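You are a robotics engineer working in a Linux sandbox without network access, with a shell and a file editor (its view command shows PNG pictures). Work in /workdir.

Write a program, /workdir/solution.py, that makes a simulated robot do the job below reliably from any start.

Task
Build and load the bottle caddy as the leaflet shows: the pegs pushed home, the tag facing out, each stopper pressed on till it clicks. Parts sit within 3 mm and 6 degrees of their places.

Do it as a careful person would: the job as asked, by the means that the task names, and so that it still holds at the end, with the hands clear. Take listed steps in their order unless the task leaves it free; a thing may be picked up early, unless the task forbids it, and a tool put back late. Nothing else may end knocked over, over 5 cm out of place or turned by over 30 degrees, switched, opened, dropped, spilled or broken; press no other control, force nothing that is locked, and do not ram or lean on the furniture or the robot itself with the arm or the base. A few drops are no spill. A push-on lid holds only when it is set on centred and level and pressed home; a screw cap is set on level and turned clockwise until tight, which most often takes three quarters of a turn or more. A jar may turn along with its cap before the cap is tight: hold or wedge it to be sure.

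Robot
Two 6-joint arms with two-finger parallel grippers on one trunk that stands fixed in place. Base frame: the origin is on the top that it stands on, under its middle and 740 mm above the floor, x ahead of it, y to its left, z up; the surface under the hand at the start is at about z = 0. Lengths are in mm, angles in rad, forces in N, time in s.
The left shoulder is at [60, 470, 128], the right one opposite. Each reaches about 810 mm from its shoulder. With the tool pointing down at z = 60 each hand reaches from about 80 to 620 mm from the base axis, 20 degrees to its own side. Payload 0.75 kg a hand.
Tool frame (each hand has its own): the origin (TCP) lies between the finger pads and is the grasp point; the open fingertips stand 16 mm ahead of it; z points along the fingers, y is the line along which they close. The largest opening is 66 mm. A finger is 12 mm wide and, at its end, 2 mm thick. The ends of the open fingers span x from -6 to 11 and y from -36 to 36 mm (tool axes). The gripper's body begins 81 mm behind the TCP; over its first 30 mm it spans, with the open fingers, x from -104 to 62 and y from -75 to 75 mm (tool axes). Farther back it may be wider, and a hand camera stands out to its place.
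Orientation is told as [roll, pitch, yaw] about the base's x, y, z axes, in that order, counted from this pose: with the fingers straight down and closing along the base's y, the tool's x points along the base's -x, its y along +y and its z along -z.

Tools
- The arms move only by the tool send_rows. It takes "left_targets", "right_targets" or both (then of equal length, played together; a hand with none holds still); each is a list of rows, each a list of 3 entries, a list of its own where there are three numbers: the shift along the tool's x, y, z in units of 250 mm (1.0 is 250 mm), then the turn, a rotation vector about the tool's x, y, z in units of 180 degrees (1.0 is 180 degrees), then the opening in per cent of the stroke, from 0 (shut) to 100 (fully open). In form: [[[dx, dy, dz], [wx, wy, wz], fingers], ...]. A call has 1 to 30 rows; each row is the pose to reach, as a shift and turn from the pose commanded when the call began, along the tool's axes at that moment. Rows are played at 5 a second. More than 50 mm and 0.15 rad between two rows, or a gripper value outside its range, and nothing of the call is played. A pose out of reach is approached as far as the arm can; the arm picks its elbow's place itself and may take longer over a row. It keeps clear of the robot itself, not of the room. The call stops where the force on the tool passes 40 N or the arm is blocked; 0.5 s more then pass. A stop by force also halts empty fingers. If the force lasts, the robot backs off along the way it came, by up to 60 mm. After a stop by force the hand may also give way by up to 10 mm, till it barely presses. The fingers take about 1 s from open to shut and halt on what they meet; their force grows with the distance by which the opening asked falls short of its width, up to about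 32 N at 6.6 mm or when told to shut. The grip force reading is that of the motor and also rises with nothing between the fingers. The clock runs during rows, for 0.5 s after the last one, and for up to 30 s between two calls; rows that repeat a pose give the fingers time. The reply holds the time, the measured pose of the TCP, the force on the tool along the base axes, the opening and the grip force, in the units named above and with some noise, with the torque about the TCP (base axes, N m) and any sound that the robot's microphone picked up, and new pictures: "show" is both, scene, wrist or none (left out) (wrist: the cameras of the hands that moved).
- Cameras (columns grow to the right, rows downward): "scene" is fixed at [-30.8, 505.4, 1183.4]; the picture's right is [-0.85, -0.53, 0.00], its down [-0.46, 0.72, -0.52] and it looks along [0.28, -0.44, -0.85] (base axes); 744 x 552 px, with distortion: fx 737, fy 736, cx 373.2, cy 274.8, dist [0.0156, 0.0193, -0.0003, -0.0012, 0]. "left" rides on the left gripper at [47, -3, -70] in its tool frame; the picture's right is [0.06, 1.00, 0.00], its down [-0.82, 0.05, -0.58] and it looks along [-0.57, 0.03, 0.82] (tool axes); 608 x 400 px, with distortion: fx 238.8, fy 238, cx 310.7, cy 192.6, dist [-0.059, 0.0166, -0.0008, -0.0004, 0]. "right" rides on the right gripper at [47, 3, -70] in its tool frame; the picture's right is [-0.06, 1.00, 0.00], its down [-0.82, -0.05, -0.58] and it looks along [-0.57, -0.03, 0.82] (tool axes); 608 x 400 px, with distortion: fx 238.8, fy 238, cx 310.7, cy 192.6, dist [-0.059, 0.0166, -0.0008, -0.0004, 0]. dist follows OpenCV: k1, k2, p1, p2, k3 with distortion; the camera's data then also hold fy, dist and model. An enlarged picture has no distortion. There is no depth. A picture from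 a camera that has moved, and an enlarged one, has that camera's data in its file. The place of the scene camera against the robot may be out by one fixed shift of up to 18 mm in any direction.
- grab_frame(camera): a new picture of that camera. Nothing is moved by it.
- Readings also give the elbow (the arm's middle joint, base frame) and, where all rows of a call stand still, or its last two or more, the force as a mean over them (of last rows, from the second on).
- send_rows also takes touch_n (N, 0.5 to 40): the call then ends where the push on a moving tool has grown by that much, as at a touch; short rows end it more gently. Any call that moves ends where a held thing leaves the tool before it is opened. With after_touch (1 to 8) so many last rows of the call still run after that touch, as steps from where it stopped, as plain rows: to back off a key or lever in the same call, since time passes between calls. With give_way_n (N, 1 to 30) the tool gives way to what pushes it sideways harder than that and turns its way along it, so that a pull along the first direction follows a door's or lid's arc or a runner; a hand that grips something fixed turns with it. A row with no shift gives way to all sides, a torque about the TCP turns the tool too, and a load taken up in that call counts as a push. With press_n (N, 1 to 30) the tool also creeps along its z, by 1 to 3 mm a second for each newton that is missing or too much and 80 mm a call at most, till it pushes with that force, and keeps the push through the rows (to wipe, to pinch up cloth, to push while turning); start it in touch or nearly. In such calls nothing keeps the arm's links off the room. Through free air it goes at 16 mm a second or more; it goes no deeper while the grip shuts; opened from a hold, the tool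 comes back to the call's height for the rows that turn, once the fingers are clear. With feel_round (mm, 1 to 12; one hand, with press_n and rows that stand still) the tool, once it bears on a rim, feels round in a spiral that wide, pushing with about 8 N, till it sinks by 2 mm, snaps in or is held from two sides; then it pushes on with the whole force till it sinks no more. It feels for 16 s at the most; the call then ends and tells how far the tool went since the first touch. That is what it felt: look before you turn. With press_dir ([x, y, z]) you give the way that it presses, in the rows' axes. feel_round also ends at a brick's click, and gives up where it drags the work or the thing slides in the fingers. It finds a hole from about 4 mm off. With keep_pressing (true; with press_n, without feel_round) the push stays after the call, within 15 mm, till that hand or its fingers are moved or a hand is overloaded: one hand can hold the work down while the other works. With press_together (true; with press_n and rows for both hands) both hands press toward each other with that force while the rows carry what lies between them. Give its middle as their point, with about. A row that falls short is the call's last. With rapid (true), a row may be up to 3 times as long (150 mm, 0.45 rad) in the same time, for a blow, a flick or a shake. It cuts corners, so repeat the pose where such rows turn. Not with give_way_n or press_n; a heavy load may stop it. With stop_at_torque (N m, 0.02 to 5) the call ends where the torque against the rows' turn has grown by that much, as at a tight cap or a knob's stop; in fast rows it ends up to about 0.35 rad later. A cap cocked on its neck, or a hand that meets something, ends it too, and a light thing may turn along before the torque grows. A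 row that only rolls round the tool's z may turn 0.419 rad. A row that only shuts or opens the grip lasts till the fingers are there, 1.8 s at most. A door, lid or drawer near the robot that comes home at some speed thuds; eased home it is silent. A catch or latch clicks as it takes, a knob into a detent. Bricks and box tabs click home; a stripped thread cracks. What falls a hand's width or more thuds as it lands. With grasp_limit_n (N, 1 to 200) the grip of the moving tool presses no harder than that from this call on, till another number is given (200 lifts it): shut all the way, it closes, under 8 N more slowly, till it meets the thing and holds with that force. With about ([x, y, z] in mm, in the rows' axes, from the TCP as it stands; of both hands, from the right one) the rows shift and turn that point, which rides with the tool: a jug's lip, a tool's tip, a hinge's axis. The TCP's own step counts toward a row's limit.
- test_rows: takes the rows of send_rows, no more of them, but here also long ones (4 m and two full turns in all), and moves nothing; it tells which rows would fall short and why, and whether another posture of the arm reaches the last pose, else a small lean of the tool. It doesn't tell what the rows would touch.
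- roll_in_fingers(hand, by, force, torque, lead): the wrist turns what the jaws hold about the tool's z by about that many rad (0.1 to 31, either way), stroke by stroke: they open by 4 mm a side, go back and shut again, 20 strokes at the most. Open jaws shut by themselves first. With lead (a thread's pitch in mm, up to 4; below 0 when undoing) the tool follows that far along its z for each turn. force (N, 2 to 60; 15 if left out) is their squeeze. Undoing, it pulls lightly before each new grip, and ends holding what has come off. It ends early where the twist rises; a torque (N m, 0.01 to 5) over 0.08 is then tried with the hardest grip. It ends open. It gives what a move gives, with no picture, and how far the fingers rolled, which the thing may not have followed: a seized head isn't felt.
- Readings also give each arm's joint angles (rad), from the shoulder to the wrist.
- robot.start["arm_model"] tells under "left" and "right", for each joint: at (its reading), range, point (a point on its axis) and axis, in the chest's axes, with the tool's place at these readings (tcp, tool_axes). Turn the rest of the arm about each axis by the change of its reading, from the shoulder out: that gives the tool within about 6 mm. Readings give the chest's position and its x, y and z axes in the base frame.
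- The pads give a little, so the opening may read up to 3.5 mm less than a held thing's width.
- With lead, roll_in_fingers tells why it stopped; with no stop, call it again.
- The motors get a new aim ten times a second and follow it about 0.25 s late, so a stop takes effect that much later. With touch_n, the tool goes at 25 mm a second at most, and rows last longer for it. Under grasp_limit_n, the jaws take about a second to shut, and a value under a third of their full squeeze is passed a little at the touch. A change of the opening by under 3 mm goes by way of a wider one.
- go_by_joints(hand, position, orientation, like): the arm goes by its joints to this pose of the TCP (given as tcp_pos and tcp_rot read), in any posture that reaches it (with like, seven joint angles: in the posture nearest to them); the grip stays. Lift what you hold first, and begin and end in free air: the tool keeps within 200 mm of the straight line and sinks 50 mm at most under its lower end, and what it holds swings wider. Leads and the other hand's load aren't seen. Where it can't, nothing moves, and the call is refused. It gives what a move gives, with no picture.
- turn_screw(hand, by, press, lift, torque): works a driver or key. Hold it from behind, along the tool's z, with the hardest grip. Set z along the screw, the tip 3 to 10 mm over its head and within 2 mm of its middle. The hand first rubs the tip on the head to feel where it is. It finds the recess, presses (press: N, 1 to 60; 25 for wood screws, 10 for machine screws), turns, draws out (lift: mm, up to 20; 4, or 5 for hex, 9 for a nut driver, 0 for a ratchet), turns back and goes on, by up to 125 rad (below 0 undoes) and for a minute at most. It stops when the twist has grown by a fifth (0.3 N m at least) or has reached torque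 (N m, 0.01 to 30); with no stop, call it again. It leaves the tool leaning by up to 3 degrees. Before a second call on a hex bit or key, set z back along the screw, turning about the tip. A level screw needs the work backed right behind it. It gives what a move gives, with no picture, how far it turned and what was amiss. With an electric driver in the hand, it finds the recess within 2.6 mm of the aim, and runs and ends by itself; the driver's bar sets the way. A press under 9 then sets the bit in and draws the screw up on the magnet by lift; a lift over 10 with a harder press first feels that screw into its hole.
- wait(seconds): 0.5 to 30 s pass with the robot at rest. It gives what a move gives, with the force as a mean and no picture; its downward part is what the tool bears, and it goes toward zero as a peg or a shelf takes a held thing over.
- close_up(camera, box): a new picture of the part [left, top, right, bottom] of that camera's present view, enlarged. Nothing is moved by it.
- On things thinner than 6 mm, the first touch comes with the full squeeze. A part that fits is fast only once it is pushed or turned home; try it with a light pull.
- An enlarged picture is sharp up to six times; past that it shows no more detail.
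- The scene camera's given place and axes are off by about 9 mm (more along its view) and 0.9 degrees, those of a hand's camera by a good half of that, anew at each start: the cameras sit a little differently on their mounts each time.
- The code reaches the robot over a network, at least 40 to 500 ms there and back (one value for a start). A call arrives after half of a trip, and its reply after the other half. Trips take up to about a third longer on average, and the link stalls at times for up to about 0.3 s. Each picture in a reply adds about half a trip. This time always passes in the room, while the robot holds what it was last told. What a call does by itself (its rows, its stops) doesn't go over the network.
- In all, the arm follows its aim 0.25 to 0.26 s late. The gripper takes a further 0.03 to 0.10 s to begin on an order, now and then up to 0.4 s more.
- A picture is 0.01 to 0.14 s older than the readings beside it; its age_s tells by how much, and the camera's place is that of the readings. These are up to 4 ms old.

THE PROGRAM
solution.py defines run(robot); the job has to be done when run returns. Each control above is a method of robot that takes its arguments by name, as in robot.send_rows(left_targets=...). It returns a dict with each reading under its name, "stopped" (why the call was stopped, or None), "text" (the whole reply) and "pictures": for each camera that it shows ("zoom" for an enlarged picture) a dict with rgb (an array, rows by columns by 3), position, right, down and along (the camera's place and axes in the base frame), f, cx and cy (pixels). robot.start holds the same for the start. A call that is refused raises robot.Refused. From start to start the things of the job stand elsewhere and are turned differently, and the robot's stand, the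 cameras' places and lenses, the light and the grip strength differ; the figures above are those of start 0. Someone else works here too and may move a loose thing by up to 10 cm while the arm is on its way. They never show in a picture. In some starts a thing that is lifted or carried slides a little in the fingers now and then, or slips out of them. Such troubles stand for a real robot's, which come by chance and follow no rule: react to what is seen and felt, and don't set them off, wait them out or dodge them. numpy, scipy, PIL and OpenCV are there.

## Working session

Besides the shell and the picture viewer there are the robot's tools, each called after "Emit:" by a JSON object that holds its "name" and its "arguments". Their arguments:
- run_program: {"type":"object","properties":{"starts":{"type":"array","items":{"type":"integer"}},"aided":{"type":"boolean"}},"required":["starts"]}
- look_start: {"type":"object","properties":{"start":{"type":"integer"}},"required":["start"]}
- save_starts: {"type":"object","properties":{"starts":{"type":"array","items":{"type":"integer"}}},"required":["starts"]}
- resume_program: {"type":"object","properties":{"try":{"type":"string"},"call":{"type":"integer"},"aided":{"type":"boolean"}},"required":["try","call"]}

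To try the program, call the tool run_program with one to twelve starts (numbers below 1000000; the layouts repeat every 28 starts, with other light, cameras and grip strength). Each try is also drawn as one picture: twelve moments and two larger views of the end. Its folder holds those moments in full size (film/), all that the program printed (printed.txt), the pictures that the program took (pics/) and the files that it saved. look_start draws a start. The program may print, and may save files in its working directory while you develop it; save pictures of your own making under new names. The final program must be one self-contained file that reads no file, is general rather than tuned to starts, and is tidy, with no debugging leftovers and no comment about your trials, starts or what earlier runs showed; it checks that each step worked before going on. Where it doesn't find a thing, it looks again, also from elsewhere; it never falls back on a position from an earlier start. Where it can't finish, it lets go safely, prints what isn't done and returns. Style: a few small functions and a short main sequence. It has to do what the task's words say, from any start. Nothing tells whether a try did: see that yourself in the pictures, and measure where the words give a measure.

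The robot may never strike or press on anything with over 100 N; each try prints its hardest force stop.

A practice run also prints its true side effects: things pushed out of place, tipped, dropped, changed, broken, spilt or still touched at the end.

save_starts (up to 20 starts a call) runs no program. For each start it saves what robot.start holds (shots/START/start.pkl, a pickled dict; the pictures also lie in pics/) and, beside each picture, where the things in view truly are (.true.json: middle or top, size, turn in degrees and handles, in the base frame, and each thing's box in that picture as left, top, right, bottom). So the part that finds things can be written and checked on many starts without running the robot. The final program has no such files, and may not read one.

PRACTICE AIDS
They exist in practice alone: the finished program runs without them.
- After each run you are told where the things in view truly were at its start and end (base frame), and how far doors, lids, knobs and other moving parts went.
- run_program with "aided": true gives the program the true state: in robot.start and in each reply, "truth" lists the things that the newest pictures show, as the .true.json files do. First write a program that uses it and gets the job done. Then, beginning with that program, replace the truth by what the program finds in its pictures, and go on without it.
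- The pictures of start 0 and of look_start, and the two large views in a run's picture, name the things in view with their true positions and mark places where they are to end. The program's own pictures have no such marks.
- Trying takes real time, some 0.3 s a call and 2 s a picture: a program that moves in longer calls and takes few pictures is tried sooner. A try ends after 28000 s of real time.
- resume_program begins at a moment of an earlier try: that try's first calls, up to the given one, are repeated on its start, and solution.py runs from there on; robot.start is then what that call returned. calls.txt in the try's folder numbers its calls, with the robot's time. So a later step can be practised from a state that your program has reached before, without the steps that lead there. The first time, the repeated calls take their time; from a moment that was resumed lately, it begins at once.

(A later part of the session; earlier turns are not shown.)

```bash
cd /workdir && cat src/m_main.py src/k_fit.py
```

```text
# ---------------------------------------------------------------- doing and checking the steps

DROOPED = shift(1.2) @ turn(y=-3.5 * DEG)


def take_part(step, arm, thing, grip, lift):
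    """Take the step's part; should that have to be done again, another grip is preferred."""
    step.costs += 0.4 * (step.kind.grips == grip).all((1, 2))
    take(arm, thing, grip, step.kind.width, lift)
    step.part = thing
    return arm


def make_way(arms, step, caddy, direct):
    """Move the part, a bottle or the caddy where that costs less than going on directly; tells whether it did."""
    effort = partial(step_effort, arms, step, caddy)
    cost, *move = best_relay(arms, step, caddy) if direct > AWKWARD - 1 else (np.inf,)
    if min(direct, cost) > AWKWARD:
        cost, *move = cheapest([(cost, *move), best_clearing(arms, caddy, effort)])
    if min(direct, cost) > AWKWARD:
        toil, *shove = best_shift(arms, caddy, effort)
        if toil < min(direct + 1, cost + 1, effort() if min(direct, cost) < np.inf else np.inf):
            shift_caddy(caddy, *shove)
            return True
    if cost < direct:
        arm, thing, grip, pose = move
        take(arm, thing, grip, KINDS[thing.shape].width, KINDS[thing.shape].lift)
        put_down(arm, pose)
    return cost < direct


def fetch(arms, step, caddy):
    """Take a part for the step; where no hand could bring it in, first move the part, a bottle or the caddy."""
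    for _ in range(5):
        check_table(arms)
        cost, *how = best_take(arms, step, caddy)
        if not make_way(arms, step, caddy, cost):
            if cost == np.inf:
                break
            return take_part(step, *how, step.kind.lift)
    raise Trouble("no hand can bring the part to its place")


def bring_in(arm, step, caddy):
    """Carry the held part to where its way into the caddy begins."""
    grip = inverse(step.part.local)
    costs = step.placing(arm, step.part, caddy, np.zeros(1), grip[None])[:, 0]
    starts = caddy.pose @ shift(*step.way) @ step.seat @ step.kind.turns @ grip
    park(arm.partner)
    arm.travel(starts[np.argmin(np.minimum(costs, 10 - joint_room(arm.postures(starts))))], 0.6)
    arm.world.observe(arm.zoom(caddy.corners, 20), caddy, 0, NUDGED)


def put_in(arms, step, caddy):
    """Fit the step's part, be it on the table, in a hand or askew in its seat; returns the arm that did it."""
    if step.askew:
        cost, *how = best_take(arms, step, caddy)
        if cost == np.inf:
            raise Trouble(f"no hand can grip the {step.part.name} to set it right")
        step.askew = False
        arm = take_part(step, *how, 0 if step in PEGS else 8)
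    else:
        arm = next((arm for arm in arms if arm.load), None) or fetch(arms, step, caddy)
        bring_in(arm, step, caddy)
    step.kind.fit(arm, step.part, caddy, step.turned(caddy))
    if arm.load:
        let_go(arm, caddy)
    arm.glide(arm.pose @ shift(z=-40), 50)
    return arm


def expected(step, caddy):
    """The seat of a part that was let go of, the pose in which it has likely come to rest, and the doubt of that."""
    thing, seat = step.part, step.turned(caddy)
    if step in LOADING:
        return seat, levelled(thing.local, seat[2, 3]), (2, 2, 0, 0, 0, 0)
    rest = seat @ shift(z=(inverse(seat) @ thing.local)[2, 3])
    if step in PEGS:
        return seat, rest @ DROOPED, (0, 0.3, 4, 1.5, 0.7, 10)
    return seat, rest, (1, 1, 4, 1, 1, 1)


def measure(arms, step, caddy):
    """Look at a part that was let go of; its pose as seen from its seat."""
    thing, world = step.part, arms[0].world
    seat, rest, doubt = expected(step, caddy)
    if step in CLOSING:
        seat, rest = (inverse(caddy.pose) @ stopper_seat(world, caddy.pose @ pose) for pose in (seat, rest))
    world.place(thing, rest, SEATED, caddy)
    spot = apply(thing.pose, [step.kind.press_spot])
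    if step in PEGS:
        arms = sorted(arms, key=lambda arm: (arm.shoulder[:3, 3] - spot[0]) @ thing.pose[:3, 2])
    for arm, move in itertools.product(arms, [True] if step in PEGS else [False, True]):
        if move:
            park(arm.partner)
            view_from_aside(arm, spot, sides_of(caddy, step.sides), 170 if step in PEGS else 300)
        view = arm.zoom(thing.corners, 45)
        if not move and (gaps(thing, view.pose[None, :3, 3])[0] < 170 or not view.shows(view.project(spot)).all()):
            continue
        place_seen = world.observe(view, caddy, 0, NUDGED, SHOVED)
        place_seen |= step in CLOSING and world.observe(view, bottle_under(world, thing.pose))
        if place_seen and world.observe(view, thing, doubt, (3, 3, 15, 8, 8, 3), axes=thing.pose):
            return inverse(seat) @ thing.local
    try:
        look_for(arms[0], world.place(thing, levelled(thing.pose), ADRIFT))
    except Lost:
        world.place(thing, rest, SEATED, caddy)
    raise Trouble(f"the {thing.name} isn't seen in its place")


def press_down(arms, step, caddy):
    """Press a part home with one hand's fingertips."""
    spot = apply(step.part.pose, step.kind.press_spot)
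    cost, arm, tool = cheapest(best_poke(arm, spot, -UP) for arm in arms)
    if cost == np.inf:
        raise Trouble(f"no hand reaches the {step.part.name} to press on it")
    tool = inverse(caddy.pose) @ tool
    park(arm.partner)
    fingertips_to(arm, caddy, tool, -UP)
    push([(arm, caddy.pose @ tool, -UP)], 29 if step in CLOSING else 16, (step.part.local - step.seat)[2, 3] + 7)
    arm.glide(shift(z=35) @ arm.pose, 50)
    return arm


def is_askew(step, offset, leeway):
    """Whether a part has to be gripped again to be set right."""
    if step in PEGS:
        return offset[2, 3] < 0.3 - leeway
    if step in LOADING:
        return norm(offset[:3, 3]) > leeway
    return step in CLOSING and offset[2, 2] < np.cos(9 * DEG)


def see_seated(arms, step, caddy, leeway):
    """Check that a part sits in its place, and press it home if it stands too high or hasn't clicked."""
    for pressed in range(3):
        offset = measure(arms, step, caddy)
        step.askew = is_askew(step, offset, leeway)
        if step.askew:
            break
        if step in CLOSING:
            leeway = 3.5 if step.heard[-1:] == ["snap"] else 1.5 if pressed else -np.inf
        if step in PEGS or offset[2, 3] < leeway:
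            if step in BUILDING:
                arms[0].world.place(step.part, step.turned(caddy), SEATED, caddy)
            return
        arm = press_down(arms, step, caddy)
        arms = [arm.partner, arm]
    raise Trouble(f"the {step.part.name} doesn't sit right")


def draw_back(arm):
    """Move the hand straight back, or its load straight out, till it is clear or the arm's reach ends."""
    thing, way = arm.load, -arm.pose[:3, 2]
    if thing:
        way = -thing.pose[:3, 2] if thing.shape is PEG and thing.pose[2, 3] > 50 else UP
    tools = np.array([shift(*far * way) @ arm.pose for far in range(0, 121 if thing else 71, 10)])
    joints = arm.postures(tools)
    room = arm.room(joints, load=thing and (thing.shape, thing.local), partner=False)
    reached = np.cumprod(joint_room(joints) >= min(-0.1, joint_room(joints[0])))
    best = np.argmax(np.minimum(room, 12)[:reached.sum()])
    if best:
        arm.glide(tools[best], 30)


def find_fallen(arm, thing, step, caddy):
    """Look for a thing that has slipped out: in its seat if it was over that, in its slot or on the table."""
    stand, = arm.world.all(STAND)
    if thing is step.part and norm((thing.pose - caddy.pose @ step.seat)[:2, 3]) < 25:
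        arm.world.place(thing, step.turned(caddy), SEATED, caddy)
    elif thing.shape in SLOTS:
        arm.world.place(thing, SLOTS[thing.shape], (12, 0, 0, 0, 0, 0), stand, stand.pose)
        view_from_aside(arm, thing.corners, sides_of(stand, [(x, -1, 1.5) for x in (-1, 0, 1)]))
        look_at(arm, thing)
    else:
        look_for(arm, thing)


def recover(arm, step, caddy, afresh):
    """After trouble: draw the hand back, look for what it has lost, and put down what it shouldn't keep."""
    if arm.load and step in PEGS and norm((arm.load.pose - caddy.pose @ step.seat)[:3, 3]) < 12:
        let_go(arm, caddy, gap=26)
    thing = arm.load
    if thing and arm.width < KINDS[thing.shape].width / 2 - 0.5:
        arm.world.place(thing, levelled(thing.pose), ADRIFT)
    if not arm.load and arm.opening < arm.width + 2:
        arm.open(arm.width + 16)
    if not arm.anchored:
        arm.anchor()
    draw_back(arm)
    if thing and not arm.load:
        arm.open(STROKE)
        find_fallen(arm, thing, step, caddy)
    elif thing and KINDS[thing.shape].rests and (afresh or thing is not step.part):
        set_aside(arm)


def regroup(arms, step, caddy, afresh):
    """Get ready for another attempt; to begin afresh, the part is put down and the caddy looked for."""
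    for arm in arms:
        recover(arm, step, caddy, afresh)
    if afresh:
        arm = min(arms, key=lambda arm: (arm.load is not None, norm(arm.shoulder[:3, 3] - caddy.middle)))
        view_from_aside(arm, caddy.corners, distance=350)
        look_at(arm, caddy)


def do_step(arms, step, caddy):
    """Bring one part to its place and see that it sits there, trying again after trouble."""
    arms[0].world.heard, arm = step.heard, arms[1]
    for attempt in range(8):
        try:
            if attempt:
                regroup(arms, step, caddy, afresh=attempt % 2 == 0 and not step.askew)
            if step.part is None or step.part.parent is not caddy or step.askew:
                arm = put_in(arms, step, caddy)
            see_seated([arm.partner, arm], step, caddy, leeway=min(2.9, 2 + 0.3 * attempt))
            return
        except (Trouble, arm.robot.Refused) as trouble:
            print(f"{step.name}: {trouble}")
    if not step.askew:
        raise Trouble("too many attempts went wrong")
    print(f"Not done: a {step.part.name} is put in, but isn't seen within 3 mm and 6 degrees of its place.")


def best_pinch(arms, step):
    """The cost, arm and grip that best reach a peg in its hole."""
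    rated = {arm: step.kind.taking(arm, step.part, step.part.pose, step.costs) for arm in arms}
    return cheapest((costs.min(), arm, step.kind.grips[costs.argmin()]) for arm, costs in rated.items())


def pinch_peg(arms, step, caddy):
    """Pinch a peg's head lightly, which turns it square in its hole; first draw the caddy nearer if need be."""
    def effort():
        return max(best_pinch(arms, each)[0] for each in PEGS)

    for each in PEGS:
        arms[0].world.place(each.part, each.seat @ DROOPED, SEATED, caddy)
    _, *shove = best_shift(arms, caddy, effort) if effort() == np.inf else (0,)
    if shove:
        shift_caddy(caddy, *shove)
    cost, arm, grip = best_pinch(arms, step)
    if cost == np.inf:
        raise Trouble("no hand reaches the peg")
    take(arm, step.part, grip, step.kind.width, 0, squeeze=4)
    let_go(arm, caddy, gap=26)
    arm.glide(arm.pose @ shift(z=-40), 50)


def square_pegs(arms, caddy):
    """The pegs roll in their holes while the caddy is loaded: pinch them till both are seen to sit square."""
    askew, unseen = set(PEGS), set(PEGS)
    for attempt, step in enumerate(PEGS * 7):
        try:
            if step in askew:
                askew, unseen = askew - {step}, set(PEGS)
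                pinch_peg(arms, step, caddy)
            elif step in unseen:
                offset = measure(arms, step, caddy)
                if norm(offset[:3, 3]) < 3 and norm(to_twist(offset)[3:]) < min(6, 5 + attempt / 8) * DEG:
                    unseen.remove(step)
                else:
                    askew.add(step)
        except (Trouble, arms[0].robot.Refused) as trouble:
            print(f"{step.name}: {trouble}")
            regroup(arms, step, caddy, afresh=False)
    if unseen:
        print("Not done: a peg is put in, but isn't seen within 3 mm and 6 degrees of its place.")


def wake(arms):
    """Raise the arms and draw them in."""
    for arm in arms:
        arm.anchor()
        with suppress(Trouble):
            arm.glide(arm.shoulder @ shift(*380 * unit((arm.pose - arm.shoulder)[:2, 3]), 200) @ DOWN, 200)
    for arm in arms:
        park(arm)


def retire(arms):
    """Put down what is still held and take the hands out of the way."""
    for arm in sorted(arms, key=lambda arm: arm.load is None) * 2:
        with suppress(Trouble, arm.robot.Refused):
            draw_back(arm)
            if arm.load:
                set_aside(arm)
            park(arm)


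def run(robot):
    world, steps = World(), BUILDING + LOADING + CLOSING
    arms = [Arm(robot, side, world) for side in ("left", "right")]
    arms[0].partner, arms[1].partner = arms[::-1]
    try:
        wake(arms)
        take_stock(arms)
        caddy, = world.all(CADDY)
        steps = BUILDING + farthest_first(LOADING, arms[1], caddy) + farthest_first(CLOSING, arms[1], caddy)
        while steps:
            do_step(arms, steps[0], caddy)
            steps.pop(0)
        square_pegs(arms, caddy)
    except (Trouble, Lost, robot.Refused) as reason:
        print(f"Stopped, as {reason}. Not done:", *(f"{step.name}," for step in steps), "setting the pegs square.")
    retire(arms)


# ---------------------------------------------------------------- fitting each kind of part

def wiggle(rows, period=8):
    """Shares of the way done, each with a growing swing from side to side."""
    share = np.arange(1, rows + 1) / rows
    return zip(share, np.sin(2 * np.pi * share * rows / period) * np.minimum(1, 0.3 + 1.5 * share))


def sides_of(frame, ways):
    return unit(np.array(ways, float)) @ frame.pose[:3, :3].T


def leading_end(arm, board, pose):
    """The end of a board to dip first: that far from the grip, or else the one that leaves the arm more reach."""
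    grip = inverse(board.local)
    return max((1, -1), key=lambda end: (joint_room(arm.postures(pose @ turn(y=4 * end * DEG) @ grip))
                                         - end * ((grip @ PAD)[0, 3] / 40) ** 3))


def slot_in(arm, board, caddy, seat):
    """Set a board into its grooves, first one lower corner and then the other, and work it down."""
    half, depth = board.shape.bounds[1, 0], 77.8 if board.shape is HANDLE else 51.7
    first = leading_end(arm, board, caddy.pose @ seat @ shift(z=depth))
    corners, tilt = [(first * half, 0, 0), (-first * half, 0, 0)], 3.8 * DEG

    def tool(sink, lean=0.0, out=0.0, aside=0.0, swing=0.0):
        corner = shift(first * (half + out), aside, depth - sink) @ turn(z=swing / half / 2) @ turn(y=first * lean)
        return caddy.pose @ seat @ corner @ shift(-first * half) @ inverse(board.local)

    def sunk():
        return depth - apply(inverse(caddy.pose @ seat) @ board.pose, corners)[:, 2]

    def start_corner():
        if sunk().max() > -2:
            with arm.in_touch():
                arm.glide(shift(z=sunk().max() + 6) @ arm.pose, 30)
        arm.glide(tool(-5, tilt, -1.2), 25)
        arm.settle(tool(-3, tilt, -1.2), (1.1, 0.7, 1.5, 1, 1, 0.6), board.pose, apply(board.local, corners[0]))
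        return [tool(-2 + 7.5 * share, tilt, -1.2, 2.5 * swing) for share, swing in wiggle(16)]

    def other_corner():
        with arm.in_touch():
            arm.glide(tool(5.5, tilt, 0.5), 15)
            arm.settle(tool(6, tilt, 0.8), (1.1, 0.7, 1.5, 1, 1, 1), board.pose, apply(board.local, corners[1]), 3)
        return [tool(7 + 3 * share, tilt * (1 - 0.6 * share), 1.5, 0, 2.5 * swing) for share, swing in wiggle(16)]

    ways = [(0.6 * i, j, 0.9) for i in (1, -1) for j in (1, -1)]
    view_from_aside(arm.partner, board.corners - 30 * UP, sides_of(board, ways), 280)
    watch(arm, caddy, np.r_[board.corners, caddy.corners])
    for attempt in range(10):
        path = start_corner() if sunk()[0] < 2 or attempt % 4 == 0 else other_corner()
        with arm.in_touch():
            arm.follow(path)
        watch(arm, caddy, np.r_[board.corners, caddy.corners])
        if sunk().min() > 2:
            break
    else:
        raise Trouble(f"the {board.name} doesn't find its grooves")
    lag, home = 0.0, tool(depth)
    with arm.in_touch():
        for _ in range(25):
            start = sunk().mean()
            if start > depth - 2:
                return
            step = min(10, depth + 1 - start)
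            arm.play([arm.onward(home, -UP, step)], pace=0.1)
            lag = max(0, 0.7 * lag + start + step - sunk().mean())
            if lag > 6:
                start = sunk().mean()
                arm.follow([tool(start + 4 * share, 0, 2 * np.sin(5 * np.pi * share), 2.5 * swing)
                            for share, swing in wiggle(24, 6)])
                watch(arm, caddy, np.r_[board.corners, caddy.corners])
                lag, home = 0.0, tool(depth)


def best_brace(arm, caddy, side, partner=False):
    """The cost, arm and tool pose that best hold one end wall of the caddy, beside its peg hole."""
    return cheapest(best_poke(arm, apply(caddy.pose, (78 * side, y, 75)), -side * caddy.pose[:3, 0], partner)
                    for y in (-32, 32))


@contextmanager
def braced(arm, caddy, side):
    """Hold the fingertips against one end of the caddy for a while; gives that push, if the hand reaches there."""
    cost, _, tool = best_brace(arm, caddy, side, partner=True)
    if cost == np.inf:
        yield []
        return
    tool, way = inverse(caddy.pose) @ tool, np.array([-side, 0, 0])
    fingertips_to(arm, caddy, tool, way)
    yield [(arm, caddy.pose @ tool, caddy.pose[:3, :3] @ way)]
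    arm.glide(caddy.pose @ shift(*-35 * way) @ tool, 40)


def insert_peg(arm, peg, caddy, seat):
    """Line the pin up with its hole, and push it home while the other hand keeps the caddy from sliding."""
    def tool(out, aside=0.0, up=0.0):
        return caddy.pose @ seat @ shift(up, aside, -out) @ inverse(peg.local)

    def look_on():
        view_from_aside(arm.partner, points, sides_of(caddy, [(0.3 * side, 1, 0.5), (0.3 * side, -1, 0.5)]), 280)

    def left_out():
        watch(arm, caddy, np.r_[peg.corners, points], 35, both=True)
        return -(inverse(caddy.pose @ seat) @ peg.pose)[2, 3]

    def feel_in(start, end, width, rows):
        with arm.in_touch():
            arm.follow([tool(start + (end - start) * share, width * swing, width * np.sin(3 * np.pi * share))
                        for share, swing in wiggle(rows, 6)])

    def find_hole():
        for attempt in range(5):
            arm.glide(tool(32), 30)
            left_out()
            arm.settle(tool(29), (0.7, 0.7, 2, 1.5, 1.5, 3), peg.pose, apply(peg.local, (0, 0, 34)))
            feel_in(27, 18, attempt, 24 if attempt else 6)
            if left_out() < 22.5:
                return
            with arm.in_touch():
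                arm.glide(shift(*-12 * peg.pose[:3, 2]) @ arm.pose, 30)
        raise Trouble("the peg doesn't find its hole")

    points, side = apply(caddy.pose @ seat, np.outer((5, -15, -35), UP)), np.sign(seat[0, 3])
    look_on()
    if left_out() > 15:
        find_hole()
        push([(arm, tool(7), (caddy.pose @ seat)[:3, 2])], most=26, beyond=0)
    for attempt in range(4):
        out = left_out()
        with braced(arm.partner, caddy, -side) as brace:
            if out > 10.5:
                feel_in(out, out - 2, 1.3, 12)
            push([(arm, tool(0), (caddy.pose @ seat)[:3, 2]), *brace], most=18, beyond=12 * len(brace))
            if norm((peg.pose - caddy.pose @ seat)[:3, 3]) > 22:
                raise Trouble("the peg has left its hole")
            if out < 10.5 + 0.7 * attempt:
                let_go(arm, caddy, gap=26)
                arm.world.place(peg, seat, SEATED, arm.world.loosen(caddy, NUDGED))
                return
        look_on()
    raise Trouble("the peg sticks")


def slide_tag(arm, tag, caddy, seat):
    """Lay the tag's lower edge against the wall above its holder, and slide it down."""
    def tool(high, inward=0.0, aside=0.0):
        return caddy.pose @ seat @ shift(aside, inward, high) @ turn(x=1.5 * DEG) @ inverse(tag.local)

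    def place():
        watch(arm, caddy, np.r_[tag.corners, apply(caddy.pose @ seat, [(0, 0, 0)])], 45, both=True)
        return (inverse(caddy.pose @ seat) @ tag.pose)[:3, 3]

    ways = [(0.6 * i, j, 0.8) for i in (1, -1) for j in (1, -1)]
    view_from_aside(arm.partner, tag.corners - 40 * UP, sides_of(tag, ways), 260)
    for attempt in range(5):
        place()
        arm.glide(tool(42, -5), 30)
        arm.glide(tool(31, -3), 25)
        arm.settle(tool(29, -2.5), (0.6, 1.5, 2, 1, 1, 1), tag.pose, tag.local[:3, 3])
        with arm.in_touch():
            arm.glide(tool(28, 1.5), 10)
            arm.follow([tool(26 - 8 * share, 1.5, (1.5 + 0.7 * attempt) * swing) for share, swing in wiggle(16)])
            _, inward, high = place()
            if high < 21.5 and inward > -3:
                arm.glide(shift(z=3 - high) @ arm.pose, 20)
                return
            arm.glide(shift(z=15) @ arm.pose, 30)
    raise Trouble("the tag doesn't find its holder")


def lower_bottle(arm, bottle, caddy, seat):
    """Lower the bottle into the middle of its compartment."""
    def tool(high):
        return caddy.pose @ seat @ shift(z=high) @ inverse(bottle.local)

    def height():
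        return (bottle.pose - caddy.pose @ seat)[2, 3]

    ways = sides_of(caddy, [(0.5 * i, np.sign(seat[1, 3]), 1) for i in (1, 0, -1)])
    view_from_aside(arm.partner, apply(caddy.pose @ seat, np.outer((60, 85, 110, 170), UP)), ways, 340)
    for high in (high for high in (90, 84, 35, 7, 1.5) if high < height() + 15):
        if height() > 20:
            watch(arm, caddy, np.r_[bottle.corners, caddy.corners], both=high == 7)
        if high < 10 and height() > 45:
            raise Trouble("the bottle doesn't go in")
        arm.glide(tool(high), min(30, 10 + high))
        arm.settle(tool(high), (0.9, 0.9, min(3, high), 1, 1, 8), caddy.pose, bottle.local[:3, 3], 3 if high > 2 else 6)
    centre_bottle(arm, bottle, caddy, seat)


def centre_bottle(arm, bottle, caddy, seat):
    """Let the bottle stand free and see where it stands; if that is off, grip it again and move it by so much."""
    for attempt in range(5):
        let_go(arm, caddy, gap=15)
        arm.world.place(bottle, levelled(bottle.local, seat[2, 3]), SEATED, caddy)
        view = arm.partner.zoom(np.r_[bottle.corners, caddy.corners], 15)
        seen = arm.world.observe(view, caddy, 0, NUDGED) and arm.world.observe(view, bottle, (3, 3, 0, 0, 0, 0))
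        off = (bottle.pose - caddy.pose @ seat)[:2, 3]
        if not seen or norm(off) < 1.3 + 0.15 * attempt or attempt == 4:
            return
        with arm.in_touch():
            arm.open(0)
        arm.world.place(bottle, inverse(arm.pose) @ bottle.pose, GRIPPED, arm, arm.pose @ PAD)
        goal = shift(*-off, 1.5) @ arm.pose
        arm.glide(shift(z=7) @ goal, 15)
        arm.glide(goal, 10)
        arm.settle(goal, (0.6, 0.6, 1, 1, 1, 8), caddy.pose, bottle.local[:3, 3])


def past_neighbours(x, y):
    """Directions from which no other bottle is before or behind the one that stands at x, y in the caddy."""
    return [(-0.7 * x, y, 25), (x, -0.6 * y, 25)]


def press_stopper(arm, stopper, caddy, seat):
    """Set the stopper on its bottle's mouth and press till it clicks."""
    bottle = bottle_under(arm.world, caddy.pose @ seat)
    neck = apply(bottle.pose, np.outer((130, 175, 195, 225), UP))

    def tool(high):
        return stopper_seat(arm.world, caddy.pose @ seat) @ shift(z=high) @ inverse(stopper.local)

    for _ in range(2):
        view_from_aside(arm.partner, neck, sides_of(caddy, past_neighbours(*seat[:2, 3])), 270)
        for high in (45, 17):
            watch(arm, caddy, np.r_[neck, stopper.corners, bottle.corners], 30, True, bottle)
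            arm.glide(tool(high), 30)
        arm.settle(tool(14), (0.9, 0.9, 2, 1.2, 1.2, 5), caddy.pose, stopper.local[:3, 3])
        with arm.in_touch():
            arm.glide(tool(4), 15)
            push([(arm, tool(0), -UP)], most=29)
            if arm.world.heard[-1:] == ["snap"]:
                return
            arm.glide(shift(z=45) @ arm.pose, 20)
        arm.world.loosen(stopper, SLID, arm.pose @ PAD)
    raise Trouble("the stopper doesn't click")


def bottle_under(world, seat):
    return min(world.all(*BOTTLES.values()), key=lambda bottle: norm((bottle.pose - seat)[:2, 3]))


def stopper_seat(world, seat):
    """The seat, moved onto the mouth of the bottle that stands there."""
    return shift(*(apply(bottle_under(world, seat).pose, 178 * UP) - seat[:3, 3])[:2]) @ seat
```

```bash
cd /workdir && cat src/j_handle.py src/l_plan.py src/e_world.py
```

```text
# ---------------------------------------------------------------- taking, watching, pressing and letting go

CREPT, SLID, SWUNG = (1, 0.3, 1, 0.6, 1.5, 0.4), (5, 0.5, 5, 2, 7, 1), (14, 1, 14, 4, 22, 2)
GRIPPED, SEATED = (1.2, 0.8, 1.2, 1, 1, 1), (0.5, 0.5, 0.2, 0.2, 0.2, 0.3)
ROUND = range(0, 360, 30)


def grips_at(spots, leans, yaws=(0,), frame=np.eye(4)):
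    """Costs and tool poses that bring the pads to these (x, z) spots, at leans and yaws in degrees."""
    grips = [((min(abs(lean), 180 - lean) / 35) ** 2,
              frame @ turn(z=yaw * DEG) @ shift(x, 0, z) @ turn(y=lean * DEG) @ turn(z=flip))
             for (x, z), lean, yaw, flip in itertools.product(spots, leans, yaws, (0, np.pi))]
    return np.array([cost for cost, _ in grips]), np.array([grip for _, grip in grips]) @ DOWN @ inverse(PAD)


def in_sight(arm, thing):
    """Measure a thing that stands on the table, in the stand or in the caddy; tells whether it was seen."""
    world, view = arm.world, arm.zoom(thing.corners, 20)
    if thing.parent:
        seen = world.observe(view, thing.parent, 0, NUDGED, SHOVED)
        if thing.parent.shape is CADDY:
            return world.observe(view, thing) or seen
        world.loosen(thing, RATTLED, thing.pose)
    return world.observe(view, thing, 0, NUDGED, SHOVED)


def look_at(arm, thing):
    if not in_sight(arm, thing):
        look_for(arm, thing)
        raise Trouble(f"the {thing.name} was not where it had been")


def take(arm, thing, grip, width, lift, squeeze=200):
    """Look at the thing from close by, grip it with so many newtons at most, and lift it."""
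    park(arm.partner)
    arm.failed_takes.append(arm.postures(thing.pose @ grip))
    arm.travel(thing.pose @ grip @ shift(z=-HOVER))
    arm.open(width + 44)
    look_at(arm, thing)
    arm.glide(thing.pose @ grip @ shift(z=-34), 60)
    if not in_sight(arm, thing):
        arm.glide(thing.pose @ grip @ shift(z=-HOVER), 60)
        look_at(arm, thing)
    arm.opening = width + 18
    arm.glide(thing.pose @ grip @ shift(z=-30), 40)
    arm.glide(thing.pose @ grip, 30)
    with arm.in_touch():
        arm.settle(thing.pose @ grip, (1.6, 1.2, 1.6, 1.2, 2, 1.2), tries=3)
        arm.open(0, grasp_limit_n=squeeze)
        if arm.reply["stopped"] or not -3 < arm.width - width < 2.5 + 10 * abs(grip[2, 1]):
            arm.open(width + 18)
            arm.glide(arm.pose @ shift(z=-HOVER), 60)
            raise Trouble(f"the fingers missed the {thing.name}")
    arm.failed_takes.pop()
    held = inverse(arm.pose) @ thing.pose
    arm.world.place(thing, shift(y=-(held @ grip)[1, 3]) @ held, GRIPPED, arm, arm.pose @ PAD)
    if lift:
        lift_load(arm, lift)


def lift_load(arm, height):
    """Lift the thing in the fingers; if it slides far in them, set it back on the table to be gripped anew."""
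    thing = arm.load
    start, held_at = thing.pose, inverse(thing.local) @ PAD
    arm.glide(shift(z=height) @ arm.pose, 40)
    check_load(arm, arm.zoom(thing.corners, 8))
    if thing.shape not in SLOTS and norm((inverse(thing.local) @ PAD - held_at)[:3, 3]) > 9:
        with arm.in_touch():
            arm.glide(shift(z=(start - thing.pose)[2, 3] - 2) @ arm.pose, 12)
        let_go(arm, gap=18)
        raise Trouble(f"the {thing.name} has slid in the fingers")


def check_load(holder, view, creep=CREPT):
    """Learn from a view how the held thing sits in the fingers; tells whether it was seen."""
    if holder.width < 1:
        raise Trouble(f"the {holder.load.name} has slipped out")
    return holder.world.observe(view, holder.load, creep, SLID, SWUNG, axes=holder.pose @ PAD)


def watch(holder, caddy, points, margin=25, both=False, bottle=None):
    """Measure the held thing against the caddy, or a bottle in it, with the other hand's camera or with both."""
    thing, world, place_seen, thing_seen = holder.load, holder.world, False, False
    for arm in (holder.partner, holder):
        if both or not (place_seen and thing_seen):
            view = arm.zoom(points, margin)
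            place_seen |= world.observe(view, caddy, *([0] if place_seen else [NUDGED, SHOVED]))
            place_seen |= bool(bottle) and world.observe(view, bottle, (0.7, 0.7, 0, 0, 0, 0))
            thing_seen |= check_load(holder, view, 0 if thing_seen else CREPT)
    if not (place_seen and thing_seen):
        raise Trouble(f"the {thing.name} isn't seen at the caddy")


def let_go(arm, parent=None, gap=10):
    """Open the fingers a little; the thing then belongs to the parent."""
    thing = arm.load
    local = thing.pose if parent is None else inverse(parent.pose) @ thing.pose
    with arm.in_touch():
        arm.open(arm.width + gap, rest=3)
    arm.world.place(thing, local, (1.5, 1.5, 1.5, 1, 1, 2), parent)


def best_poke(arm, spot, way, partner=False):
    """The cost, arm and tool pose with which the shut fingertips best press along way on a spot."""
    _, grips = grips_at([(0, 0)], range(0, 61, 15), ROUND, shift(*spot))
    grips = grips @ shift(z=-5)
    aligned = grips[:, :3, 2] @ way
    costs = 4 * (1 - aligned) + sum(strain(arm, shift(*-out * way) @ grips, 4, (), partner, 0) for out in (9, 45))
    costs[(aligned < -0.3) | (joint_room(arm.postures(shift(*25 * way) @ grips)) < -0.1)] = np.inf
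    return costs.min(), arm, grips[costs.argmin()]


def fingertips_to(arm, caddy, tool, way):
    """Bring the shut fingertips close before a tool pose, which like way is given in the caddy's frame."""
    arm.opening = 4
    arm.travel(caddy.pose @ shift(*-45 * way) @ tool)
    arm.world.observe(arm.zoom(caddy.corners, 20), caddy, 0, NUDGED)
    arm.glide(caddy.pose @ shift(*-10 * way) @ tool, 35)
    arm.settle(caddy.pose @ shift(*-8 * way) @ tool, (1.5, 1.5, 2, 3, 3, 3), point=PAD[:3, 3], tries=3)


def move_together(aims, rows):
    """Move the aims of one arm or both in one call, and rest."""
    targets = {arm.side + "_targets": [arm.row(origin, aim) for origin in [arm.aim]
                                       for aim in [*np.linspace(origin, goal, rows + 1)[1:], goal, goal]]
               for arm, goal in aims.items()}
    first = next(iter(aims))
    first.call(first.robot.send_rows, **targets)
    for arm in aims:
        arm.anchored &= not arm.halted
        if arm.reply["stopped"]:
            arm.give_up_aim()


def push(pushes, most, beyond=7):
    """Each arm presses along its way to beyond a tool pose, or till a click or so many newtons; then it eases."""
    def way_left():
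        return np.array([arm.miss(tool, PAD[:3, 3])[:3] @ way for arm, tool, way in pushes])

    first, heard = pushes[0][0], len(pushes[0][0].world.heard)
    left, blocked = [way_left()] * 3, np.zeros(len(pushes))
    for count in range(25):
        move_together({arm: arm.onward(tool, way, 3, share) for (arm, tool, way), share in zip(pushes, blocked)}, 1)
        left.append(way_left())
        blocked = np.clip(1 - (left[-2] - left[-1]) / 2, 0, 1)
        force = np.mean([-way @ arm.reply.get(arm.side + "_mean force", -40 * way) for arm, _, way in pushes])
        stalled = count > 3 and (left[-3] - left[-1]).sum() < 1.5
        clicked = first.world.heard[heard:][-1:] == ["snap"]
        spent = force > most + 6 * (not stalled) or any(arm.lead(arm.aim) > LEAD - 1 for arm, _, _ in pushes)
        if clicked or spent or first.halted or left[-1].mean() < -beyond:
            break
    move_together({arm: arm.postures(shift(*way) @ arm.pose) + arm.sag for arm, _, way in pushes}, 5)


# ---------------------------------------------------------------- the leaflet's steps, and who does them how

class Kind:
    """How one kind of part is gripped, lifted, fitted and pressed home, and how it may be put down on the way."""

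    def __init__(self, width, grips, lift, turns, fit, press_spot, rests=(), release=np.eye(4)):
        self.width, (self.costs, self.grips), self.lift, self.fit = width, grips, lift, fit
        self.turns = np.array([turn(z=2 * np.pi * k / turns) for k in range(turns)])
        self.press_spot, self.rests, self.release = press_spot, rests, release

    def taking(self, arm, thing, pose, costs):
        """Adds for each grip how awkward it is to take the thing at this pose."""
        costs, picks = costs.copy(), pose @ self.grips
        for tools in (picks, picks @ shift(z=-HOVER), shift(z=self.lift) @ picks):
            left = np.isfinite(costs)
            costs[left] += strain(arm, tools[left], self.width + 18, [thing], least=0)
        return costs

    def placing(self, arm, thing, seat, way, costs, grips=None):
        """Adds for each turn and grip how awkward it is to bring the thing to a seat, from so far away."""
        costs, grips = np.tile(costs, (len(self.turns), 1)), self.grips if grips is None else grips
        places = seat @ self.turns[:, None] @ self.release @ grips
        if thing and thing.shape in BOTTLES.values():
            costs += 0.07 * (arm.postures(places) - arm.postures(thing.pose @ grips))[..., 5] ** 2
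        for tools in (shift(*way) @ places, places, places @ shift(z=-40)):
            left = np.isfinite(costs)
            costs[left] += strain(arm, tools[left], self.width + 8, [thing], least=0)
        return costs


def peg_grips():
    """Grips square to the peg's head, and costlier ones across its corners that will do to move it on the table."""
    costs, grips = grips_at([(-1.5, 1)], (30, 15, 0, -15, -22, -30, -38, -46), (-45, -25, 0, 25, 45), inverse(LYING))
    return costs + 10 * abs(grips[:, 2, 1]), grips


KINDS = {
    DIVIDER: Kind(5.9, grips_at([(x, 57) for x in (-58, -50, 50, 58)], (-45, -35, -25, 25, 35, 45)),
                  34, 2, slot_in, (14, 0, 66)),
    HANDLE: Kind(12, grips_at([(0, 156)], range(-45, 46, 15)), 34, 2, slot_in, (0, 0, 168)),
    PEG: Kind(17.3, peg_grips(), 30, 1, insert_peg, (0, 0, -9), [shift(z=9) @ LYING]),
    TAG: Kind(3.9, grips_at([(0, 57)], range(-60, 61, 15)), 34, 1, slide_tag, (0, 0, 62),
              release=shift(z=3) @ turn(x=2 * DEG)),
    **dict.fromkeys(BOTTLES.values(), Kind(28, grips_at([(0, 161)], (0, 15, 30, 45), ROUND),
                                           25, 12, lower_bottle, (0, 0, 178), [np.eye(4)])),
    **dict.fromkeys(STOPPERS.values(), Kind(27, grips_at([(0, 19)], (0, 15, 30, 45, 135), ROUND),
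                                            25, 12, press_stopper, (0, 0, 28), [np.eye(4), shift(z=14) @ LYING]))}


class Step:
    """One part's seat in the caddy, where it starts from on its way in, and from which sides it is best seen."""

    def __init__(self, name, shape, seat, way, sides):
        self.shape, self.kind, self.seat, self.way = shape, KINDS[shape], seat, np.array(way, float)
        self.name, self.sides, self.part, self.askew, self.heard = name, sides, None, False, []
        self.costs = np.where(abs(self.kind.grips[:, 2, 1]) < 0.1, self.kind.costs, np.inf)

    def choices(self, world):
        return [self.part] if self.part else loose(world, self.shape)

    def turned(self, caddy):
        """The seat in the one of its turns that is nearest to the part's."""
        spin = (inverse(caddy.pose) @ self.part.pose)[:3, :3]
        return max(self.seat @ self.kind.turns, key=lambda seat: np.trace(seat[:3, :3].T @ spin))

    def placing(self, arm, thing, caddy, costs, grips=None):
        costs = self.kind.placing(arm, thing, caddy.pose @ self.seat, caddy.pose[:3, :3] @ self.way, costs, grips)
        if self.shape is PEG and np.isfinite(costs).any():
            costs += best_brace(arm.partner, caddy, -np.sign(self.way[0]))[0] ** 2 / 8
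        return costs


COMPARTMENTS = [(-33.5, 36.5, GREEN, WHITE), (33.5, 36.5, BROWN, YELLOW),
                (-33.5, -36.5, BROWN, YELLOW), (33.5, -36.5, GREEN, WHITE)]
BUILDING = [Step("divider", DIVIDER, on_table(0, 0, np.pi / 2, 8), (0, 0, 85),
                 [(x, y, 1.5) for x in (1, -1) for y in (1, -1)]),
            Step("handle", HANDLE, shift(z=8), (0, 0, 108), [(0, 1, 0.8), (0, -1, 0.8)]),
            *(Step("peg", PEG, turn(z=np.arccos(-x)) @ shift(-87, 0, 68) @ LYING, (58 * x, 0, 0),
                   [(0.8 * x, 0, 1)]) for x in (-1, 1)),
            Step("tag", TAG, shift(0, -79.6, 22), (0, -15, 61), [(0.6, -1, 0.8), (-0.6, -1, 0.8)])]
PEGS = BUILDING[2:4]
LOADING = [Step("bottle", BOTTLES[glass], shift(x, y, 8), (0, 0.8 * y, 108), [(0, y, 30), (x, y, 40)])
           for x, y, glass, _ in COMPARTMENTS]
CLOSING = [Step("stopper", STOPPERS[cap], shift(x, y, 176.5), (0, 0, 60), past_neighbours(x, y))
           for x, y, _, cap in COMPARTMENTS]
AWKWARD = 4.5


def loose(world, *shapes):
    return [thing for thing in world.all(*shapes) if thing.parent in (None, *world.all(STAND))]


def farthest_first(steps, arm, caddy):
    return sorted(steps, key=lambda step: -norm((caddy.pose @ step.seat - arm.shoulder)[:3, 3]))


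def best_take(arms, step, caddy):
    """The cost, arm, part and grip that do the step best in one go."""
    options = []
    for arm, thing in itertools.product(arms, step.choices(arms[0].world)):
        costs = step.placing(arm, thing, caddy, step.kind.taking(arm, thing, thing.pose, step.costs)).min(0)
        options.append((costs.min(), arm, thing, step.kind.grips[costs.argmin()]))
    return cheapest(options)


def step_effort(arms, step, caddy):
    """About how awkward the step is as things stand, if its part may be put down on the way."""
    kind = step.kind
    if not kind.rests:
        return best_take(arms, step, caddy)[0]
    placing = min(step.placing(arm, None, caddy, step.costs).min() for arm in arms)
    return 1 + placing + min(kind.taking(arm, thing, thing.pose, kind.costs).min() if np.isfinite(placing) else 0
                             for arm in arms for thing in step.choices(arm.world)) / 3


def free_spots(world, thing, count):
    """Places on the table with room around them."""
    spots = np.c_[CHANCE.uniform((60, -420), (520, 420), (1500, 2)), np.full(1500, 10)]
    room = np.min([gaps(other, spots) for other in world.things if other not in (world.room, thing)], axis=0)
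    spots = spots[room > 38 + thing.shape.bounds[1, 0]]
    return spots[np.argsort(norm(spots - thing.middle, axis=1) * CHANCE.uniform(size=len(spots)))[:count]]


def best_move(arms, thing, rating):
    """The cost, arm, thing, grip and resting pose that move a thing to where it is rated best."""
    kind, options = KINDS[thing.shape], []
    takes = {arm: kind.taking(arm, thing, thing.pose, kind.costs / 2) for arm in arms}
    spots = free_spots(arms[0].world, thing, 150 if len(kind.turns) == 1 else 40)
    for spot, rest in itertools.product(spots, kind.rests) if np.isfinite(list(takes.values())).any() else ():
        pose = on_table(*spot[:2], CHANCE.uniform(-np.pi, np.pi)) @ rest
        then = rating(pose)
        for arm in arms:
            if then + takes[arm].min() / 3 < cheapest(options)[0]:
                costs = kind.placing(arm, thing, pose, 35 * UP, takes[arm])
                spin, grip = np.unravel_index(costs.argmin(), costs.shape)
                options.append((then + costs.min() / 3, arm, thing, kind.grips[grip], pose @ kind.turns[spin]))
    return cheapest(options)


def best_relay(arms, step, caddy):
    """The move that best makes a part ready for the step."""
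    onward = {arm: step.placing(arm, None, caddy, step.costs).min(0) for arm in arms}

    def rating(thing, pose):
        return min(step.kind.taking(arm, thing, pose, onward[arm]).min() for arm in arms)

    return cheapest(best_move(arms, thing, partial(rating, thing)) for thing in step.choices(arms[0].world))


def best_clearing(arms, caddy, effort):
    """The move of a bottle that best lessens an effort."""
    def rating(bottle, pose):
        home, bottle.local = bottle.local, pose
        kind = KINDS[bottle.shape]
        cost = effort() + min(kind.taking(arm, bottle, pose, kind.costs).min() for arm in arms)
        bottle.local = home
        return cost + np.exp(1 - gaps(caddy, pose[None, :3, 3])[0] / 80)

    return cheapest(best_move(arms, bottle, partial(rating, bottle))
                    for bottle in loose(arms[0].world, *BOTTLES.values())
                    if rating(bottle, on_table(350, -700)) < AWKWARD)


def put_down(arm, pose):
    """Set the held thing on the table."""
    thing = arm.load
    arm.travel(shift(z=35) @ pose @ inverse(thing.local), 0.6)
    view_from_aside(arm.partner, thing.corners)
    check_load(arm, arm.partner.zoom(thing.corners, 25))
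    arm.glide(shift(z=8) @ pose @ inverse(thing.local), 35)
    with arm.in_touch():
        arm.glide(shift(z=-1) @ pose @ inverse(thing.local), 12)
    let_go(arm)
    arm.world.place(thing, pose, (3, 3, 0.3, 0.3, 0.3, 4))
    arm.glide(arm.pose @ shift(z=-HOVER), 50)


def set_aside(arm):
    """Put the held thing down on a free place."""
    thing, kind = arm.load, KINDS[arm.load.shape]
    poses = [on_table(*spot[:2], CHANCE.uniform(-np.pi, np.pi)) @ rest
             for spot in free_spots(arm.world, thing, 80) for rest in kind.rests or [np.eye(4)]]
    grips = inverse(thing.local)[None]
    costs = np.array([kind.placing(arm, thing, shift(z=8) @ pose, 27 * UP, np.zeros(1), grips)[:, 0] for pose in poses])
    best, spin = np.unravel_index(costs.argmin(), costs.shape)
    put_down(arm, poses[best] @ kind.turns[spin])


WALL_GRIPS = [(width, grips_at([(x, top - 12) for x in spots], range(-45, 46, 15), frame=turn(z=yaw) @ shift(y=out)))
              for width, top, out, spots, yaws in ((13.9, 86, 71, (-62, -45, -22, 22, 45, 62), (-np.pi / 2, np.pi / 2)),
                                                   (9.9, 60, 72, (-40, -18, 18, 40), (0, np.pi))) for yaw in yaws]


def caddy_path(start, move):
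    return np.array([shift(*move[:2] * share) @ start @ turn(z=move[2] * share) for share in np.linspace(0, 1, 9)])


def best_drag(arms, caddy, path):
    """The cost, arm, grip and wall thickness with which the caddy is best drawn along a path."""
    options = []
    for arm, (width, (costs, grips)) in itertools.product(arms, WALL_GRIPS):
        costs = costs.copy()
        for caddy.local, back in ((path[-1], 0), (path[-1], HOVER), (path[4], 0), (path[0], HOVER), (path[0], 0)):
            left = np.isfinite(costs)
            costs[left] += strain(arm, caddy.pose @ grips[left] @ shift(z=-back), width + 18, least=0)
        rolls = arm.postures(path[:, None] @ grips)[..., 5]
        costs[abs(np.diff(rolls, axis=0)).max(0) > 1] = np.inf
        options.append((costs.min(), arm, grips[costs.argmin()], width))
    return cheapest(options)


def best_shift(arms, caddy, effort):
    """The cost, arm, grip, wall thickness and move of the caddy that best lessen an effort."""
    world, start, options = arms[0].world, caddy.local, []
    outline = np.concatenate([apply(inverse(start) @ thing.pose, thing.shape.points[::3])
                              for thing in world.family(caddy)])
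    others = [thing for thing in world.things if thing not in (world.room, *world.family(caddy))]
    for size in np.linspace(0.6, 3, 160):
        move = size * unit(CHANCE.normal(size=3)) * (40, 40, 26 * DEG)
        path = caddy_path(start, move)
        room = np.min([gaps(thing, np.array([apply(pose, outline) for pose in path])).min(1) for thing in others], 0)
        if size > cheapest(options)[0] - 2.5:
            break
        if room.min() > min(12, room[0] - 1):
            caddy.local = path[-1]
            cost = size + effort()
            if cost < cheapest(options)[0]:
                toil, *how = best_drag(arms, caddy, path)
                options.append((cost + toil / 4, *how, move))
    caddy.local = start
    return cheapest(options)


def shift_caddy(caddy, arm, grip, width, move):
    """Draw the caddy over the table by one of its walls."""
    take(arm, caddy, grip, width, 0)
    path, held = caddy_path(levelled(caddy.pose), move), caddy.local
    arm.world.place(caddy, path[0], ADRIFT)
    with arm.in_touch():
        arm.follow(list(path[1:] @ inverse(held)), pace=0.2)
        arm.world.place(caddy, levelled(arm.pose @ held), (10, 10, 0.2, 0.1, 0.1, 7))
        arm.open(width + 18)
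    arm.glide(arm.pose @ shift(z=-HOVER), 50)
    look_at(arm, caddy)


# ---------------------------------------------------------------- what is believed to be where

ADRIFT = (100, 100, 0.2, 0.1, 0.1, 40)
RATTLED = (1.5, 0.7, 0.3, 2, 0.5, 0.7)
NUDGED = (4, 4, 0, 0, 0, 3)
SHOVED = (15, 15, 0, 0, 0, 10)


class World:
    """A Kalman filter over the poses of the things and the errors of arms and cameras."""

    def __init__(self):
        self.frames, self.cover, self.heard = [], np.zeros((0, 0)), []
        self.room, self.overhead = Thing("room", ROOM, shift(640)), None
        self.things = [self.room, Thing("post", POST, np.eye(4)), Thing("pole", POLE, shift(z=60) @ turn(y=-18 * DEG)),
                       Thing("foot", FOOT, shift(60, 470)), Thing("foot", FOOT, shift(60, -470))]

    def all(self, *shapes):
        return [thing for thing in self.things if thing.shape in shapes]

    def family(self, thing):
        return [thing] + [other for other in self.things if other.parent is thing]

    def slots(self, frame):
        if frame not in self.frames:
            self.frames.append(frame)
            self.cover = np.pad(self.cover, (0, 6))
        return slice(6 * self.frames.index(frame), 6 * self.frames.index(frame) + 6)

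    def loosen(self, frame, doubt, axes=None, keep=1.0):
        """Keep a share of the frame's error and add a new doubt to it."""
        slots, spread = self.slots(frame), frame.spread(doubt, axes)
        self.cover[slots] *= keep
        self.cover[:, slots] *= keep
        self.cover[slots, slots] += spread @ spread.T
        return frame

    def place(self, thing, local, doubt, parent=None, axes=None):
        """Begin afresh with a thing's pose."""
        thing.local, thing.parent = local, parent
        if thing not in self.things:
            self.things.append(thing)
        return self.loosen(thing, doubt, axes, keep=0)

    def sway(self, frame):
        """How the frame moves with each of the errors."""
        sway = np.zeros((6, len(self.cover))) if frame.parent is None else self.sway(frame.parent)
        if frame in self.frames:
            sway[:, self.slots(frame)] += frame.effects()
        return sway

    def seen_sway(self, view, thing):
        return adjoint(inverse(thing.pose)) @ (self.sway(thing) - self.sway(view.camera))

    def match(self, view, thing, doubt=0, axes=None, **options):
        sway, extra = self.seen_sway(view, thing), thing.spread(doubt, axes)
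        scale = np.repeat([1, 50], 3)
        sizes, ways = np.linalg.eigh((2 * sway @ self.cover @ sway.T + extra @ extra.T) * np.outer(scale, scale))
        return Match(view, thing, self.things, ways * np.sqrt(sizes + 1e-3) / scale[:, None], **options)

    def learn(self, view, thing, pose, weight, pull=0):
        """Correct all poses by where a view shows a thing; weight tells how firmly it holds each of its twists."""
        sway = self.seen_sway(view, thing)
        gain = self.cover @ sway.T @ np.linalg.inv(np.eye(6) + weight @ sway @ self.cover @ sway.T)
        errors = gain @ (weight @ to_twist(inverse(thing.pose) @ pose) + pull)
        self.cover -= gain @ weight @ sway @ self.cover
        self.cover = (self.cover + self.cover.T) / 2
        for frame, error in zip(self.frames, errors.reshape(-1, 6)):
            frame.correct(error)
        view.pose = view.camera.pose

    def observe(self, view, thing, *doubts, axes=None):
        """Learn from a view of a thing that may have moved by one of the doubts; tells whether it was seen."""
        needed, best = 0.6, None
        for doubt in doubts or [0]:
            match = self.match(view, thing, doubt, axes)
            merit = (match.count >= 14) * match.share - 0.08 * max(0, match.surprise - 3)
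            if merit > needed:
                needed, best = merit + 0.18, (doubt, match)
            needed = max(needed, merit + 0.1)
            if needed > 0.98:
                break
        if best:
            doubt, match = best
            self.learn(view, self.loosen(thing, doubt, axes), match.found.pose, match.weight, match.pull)
        return best is not None
```

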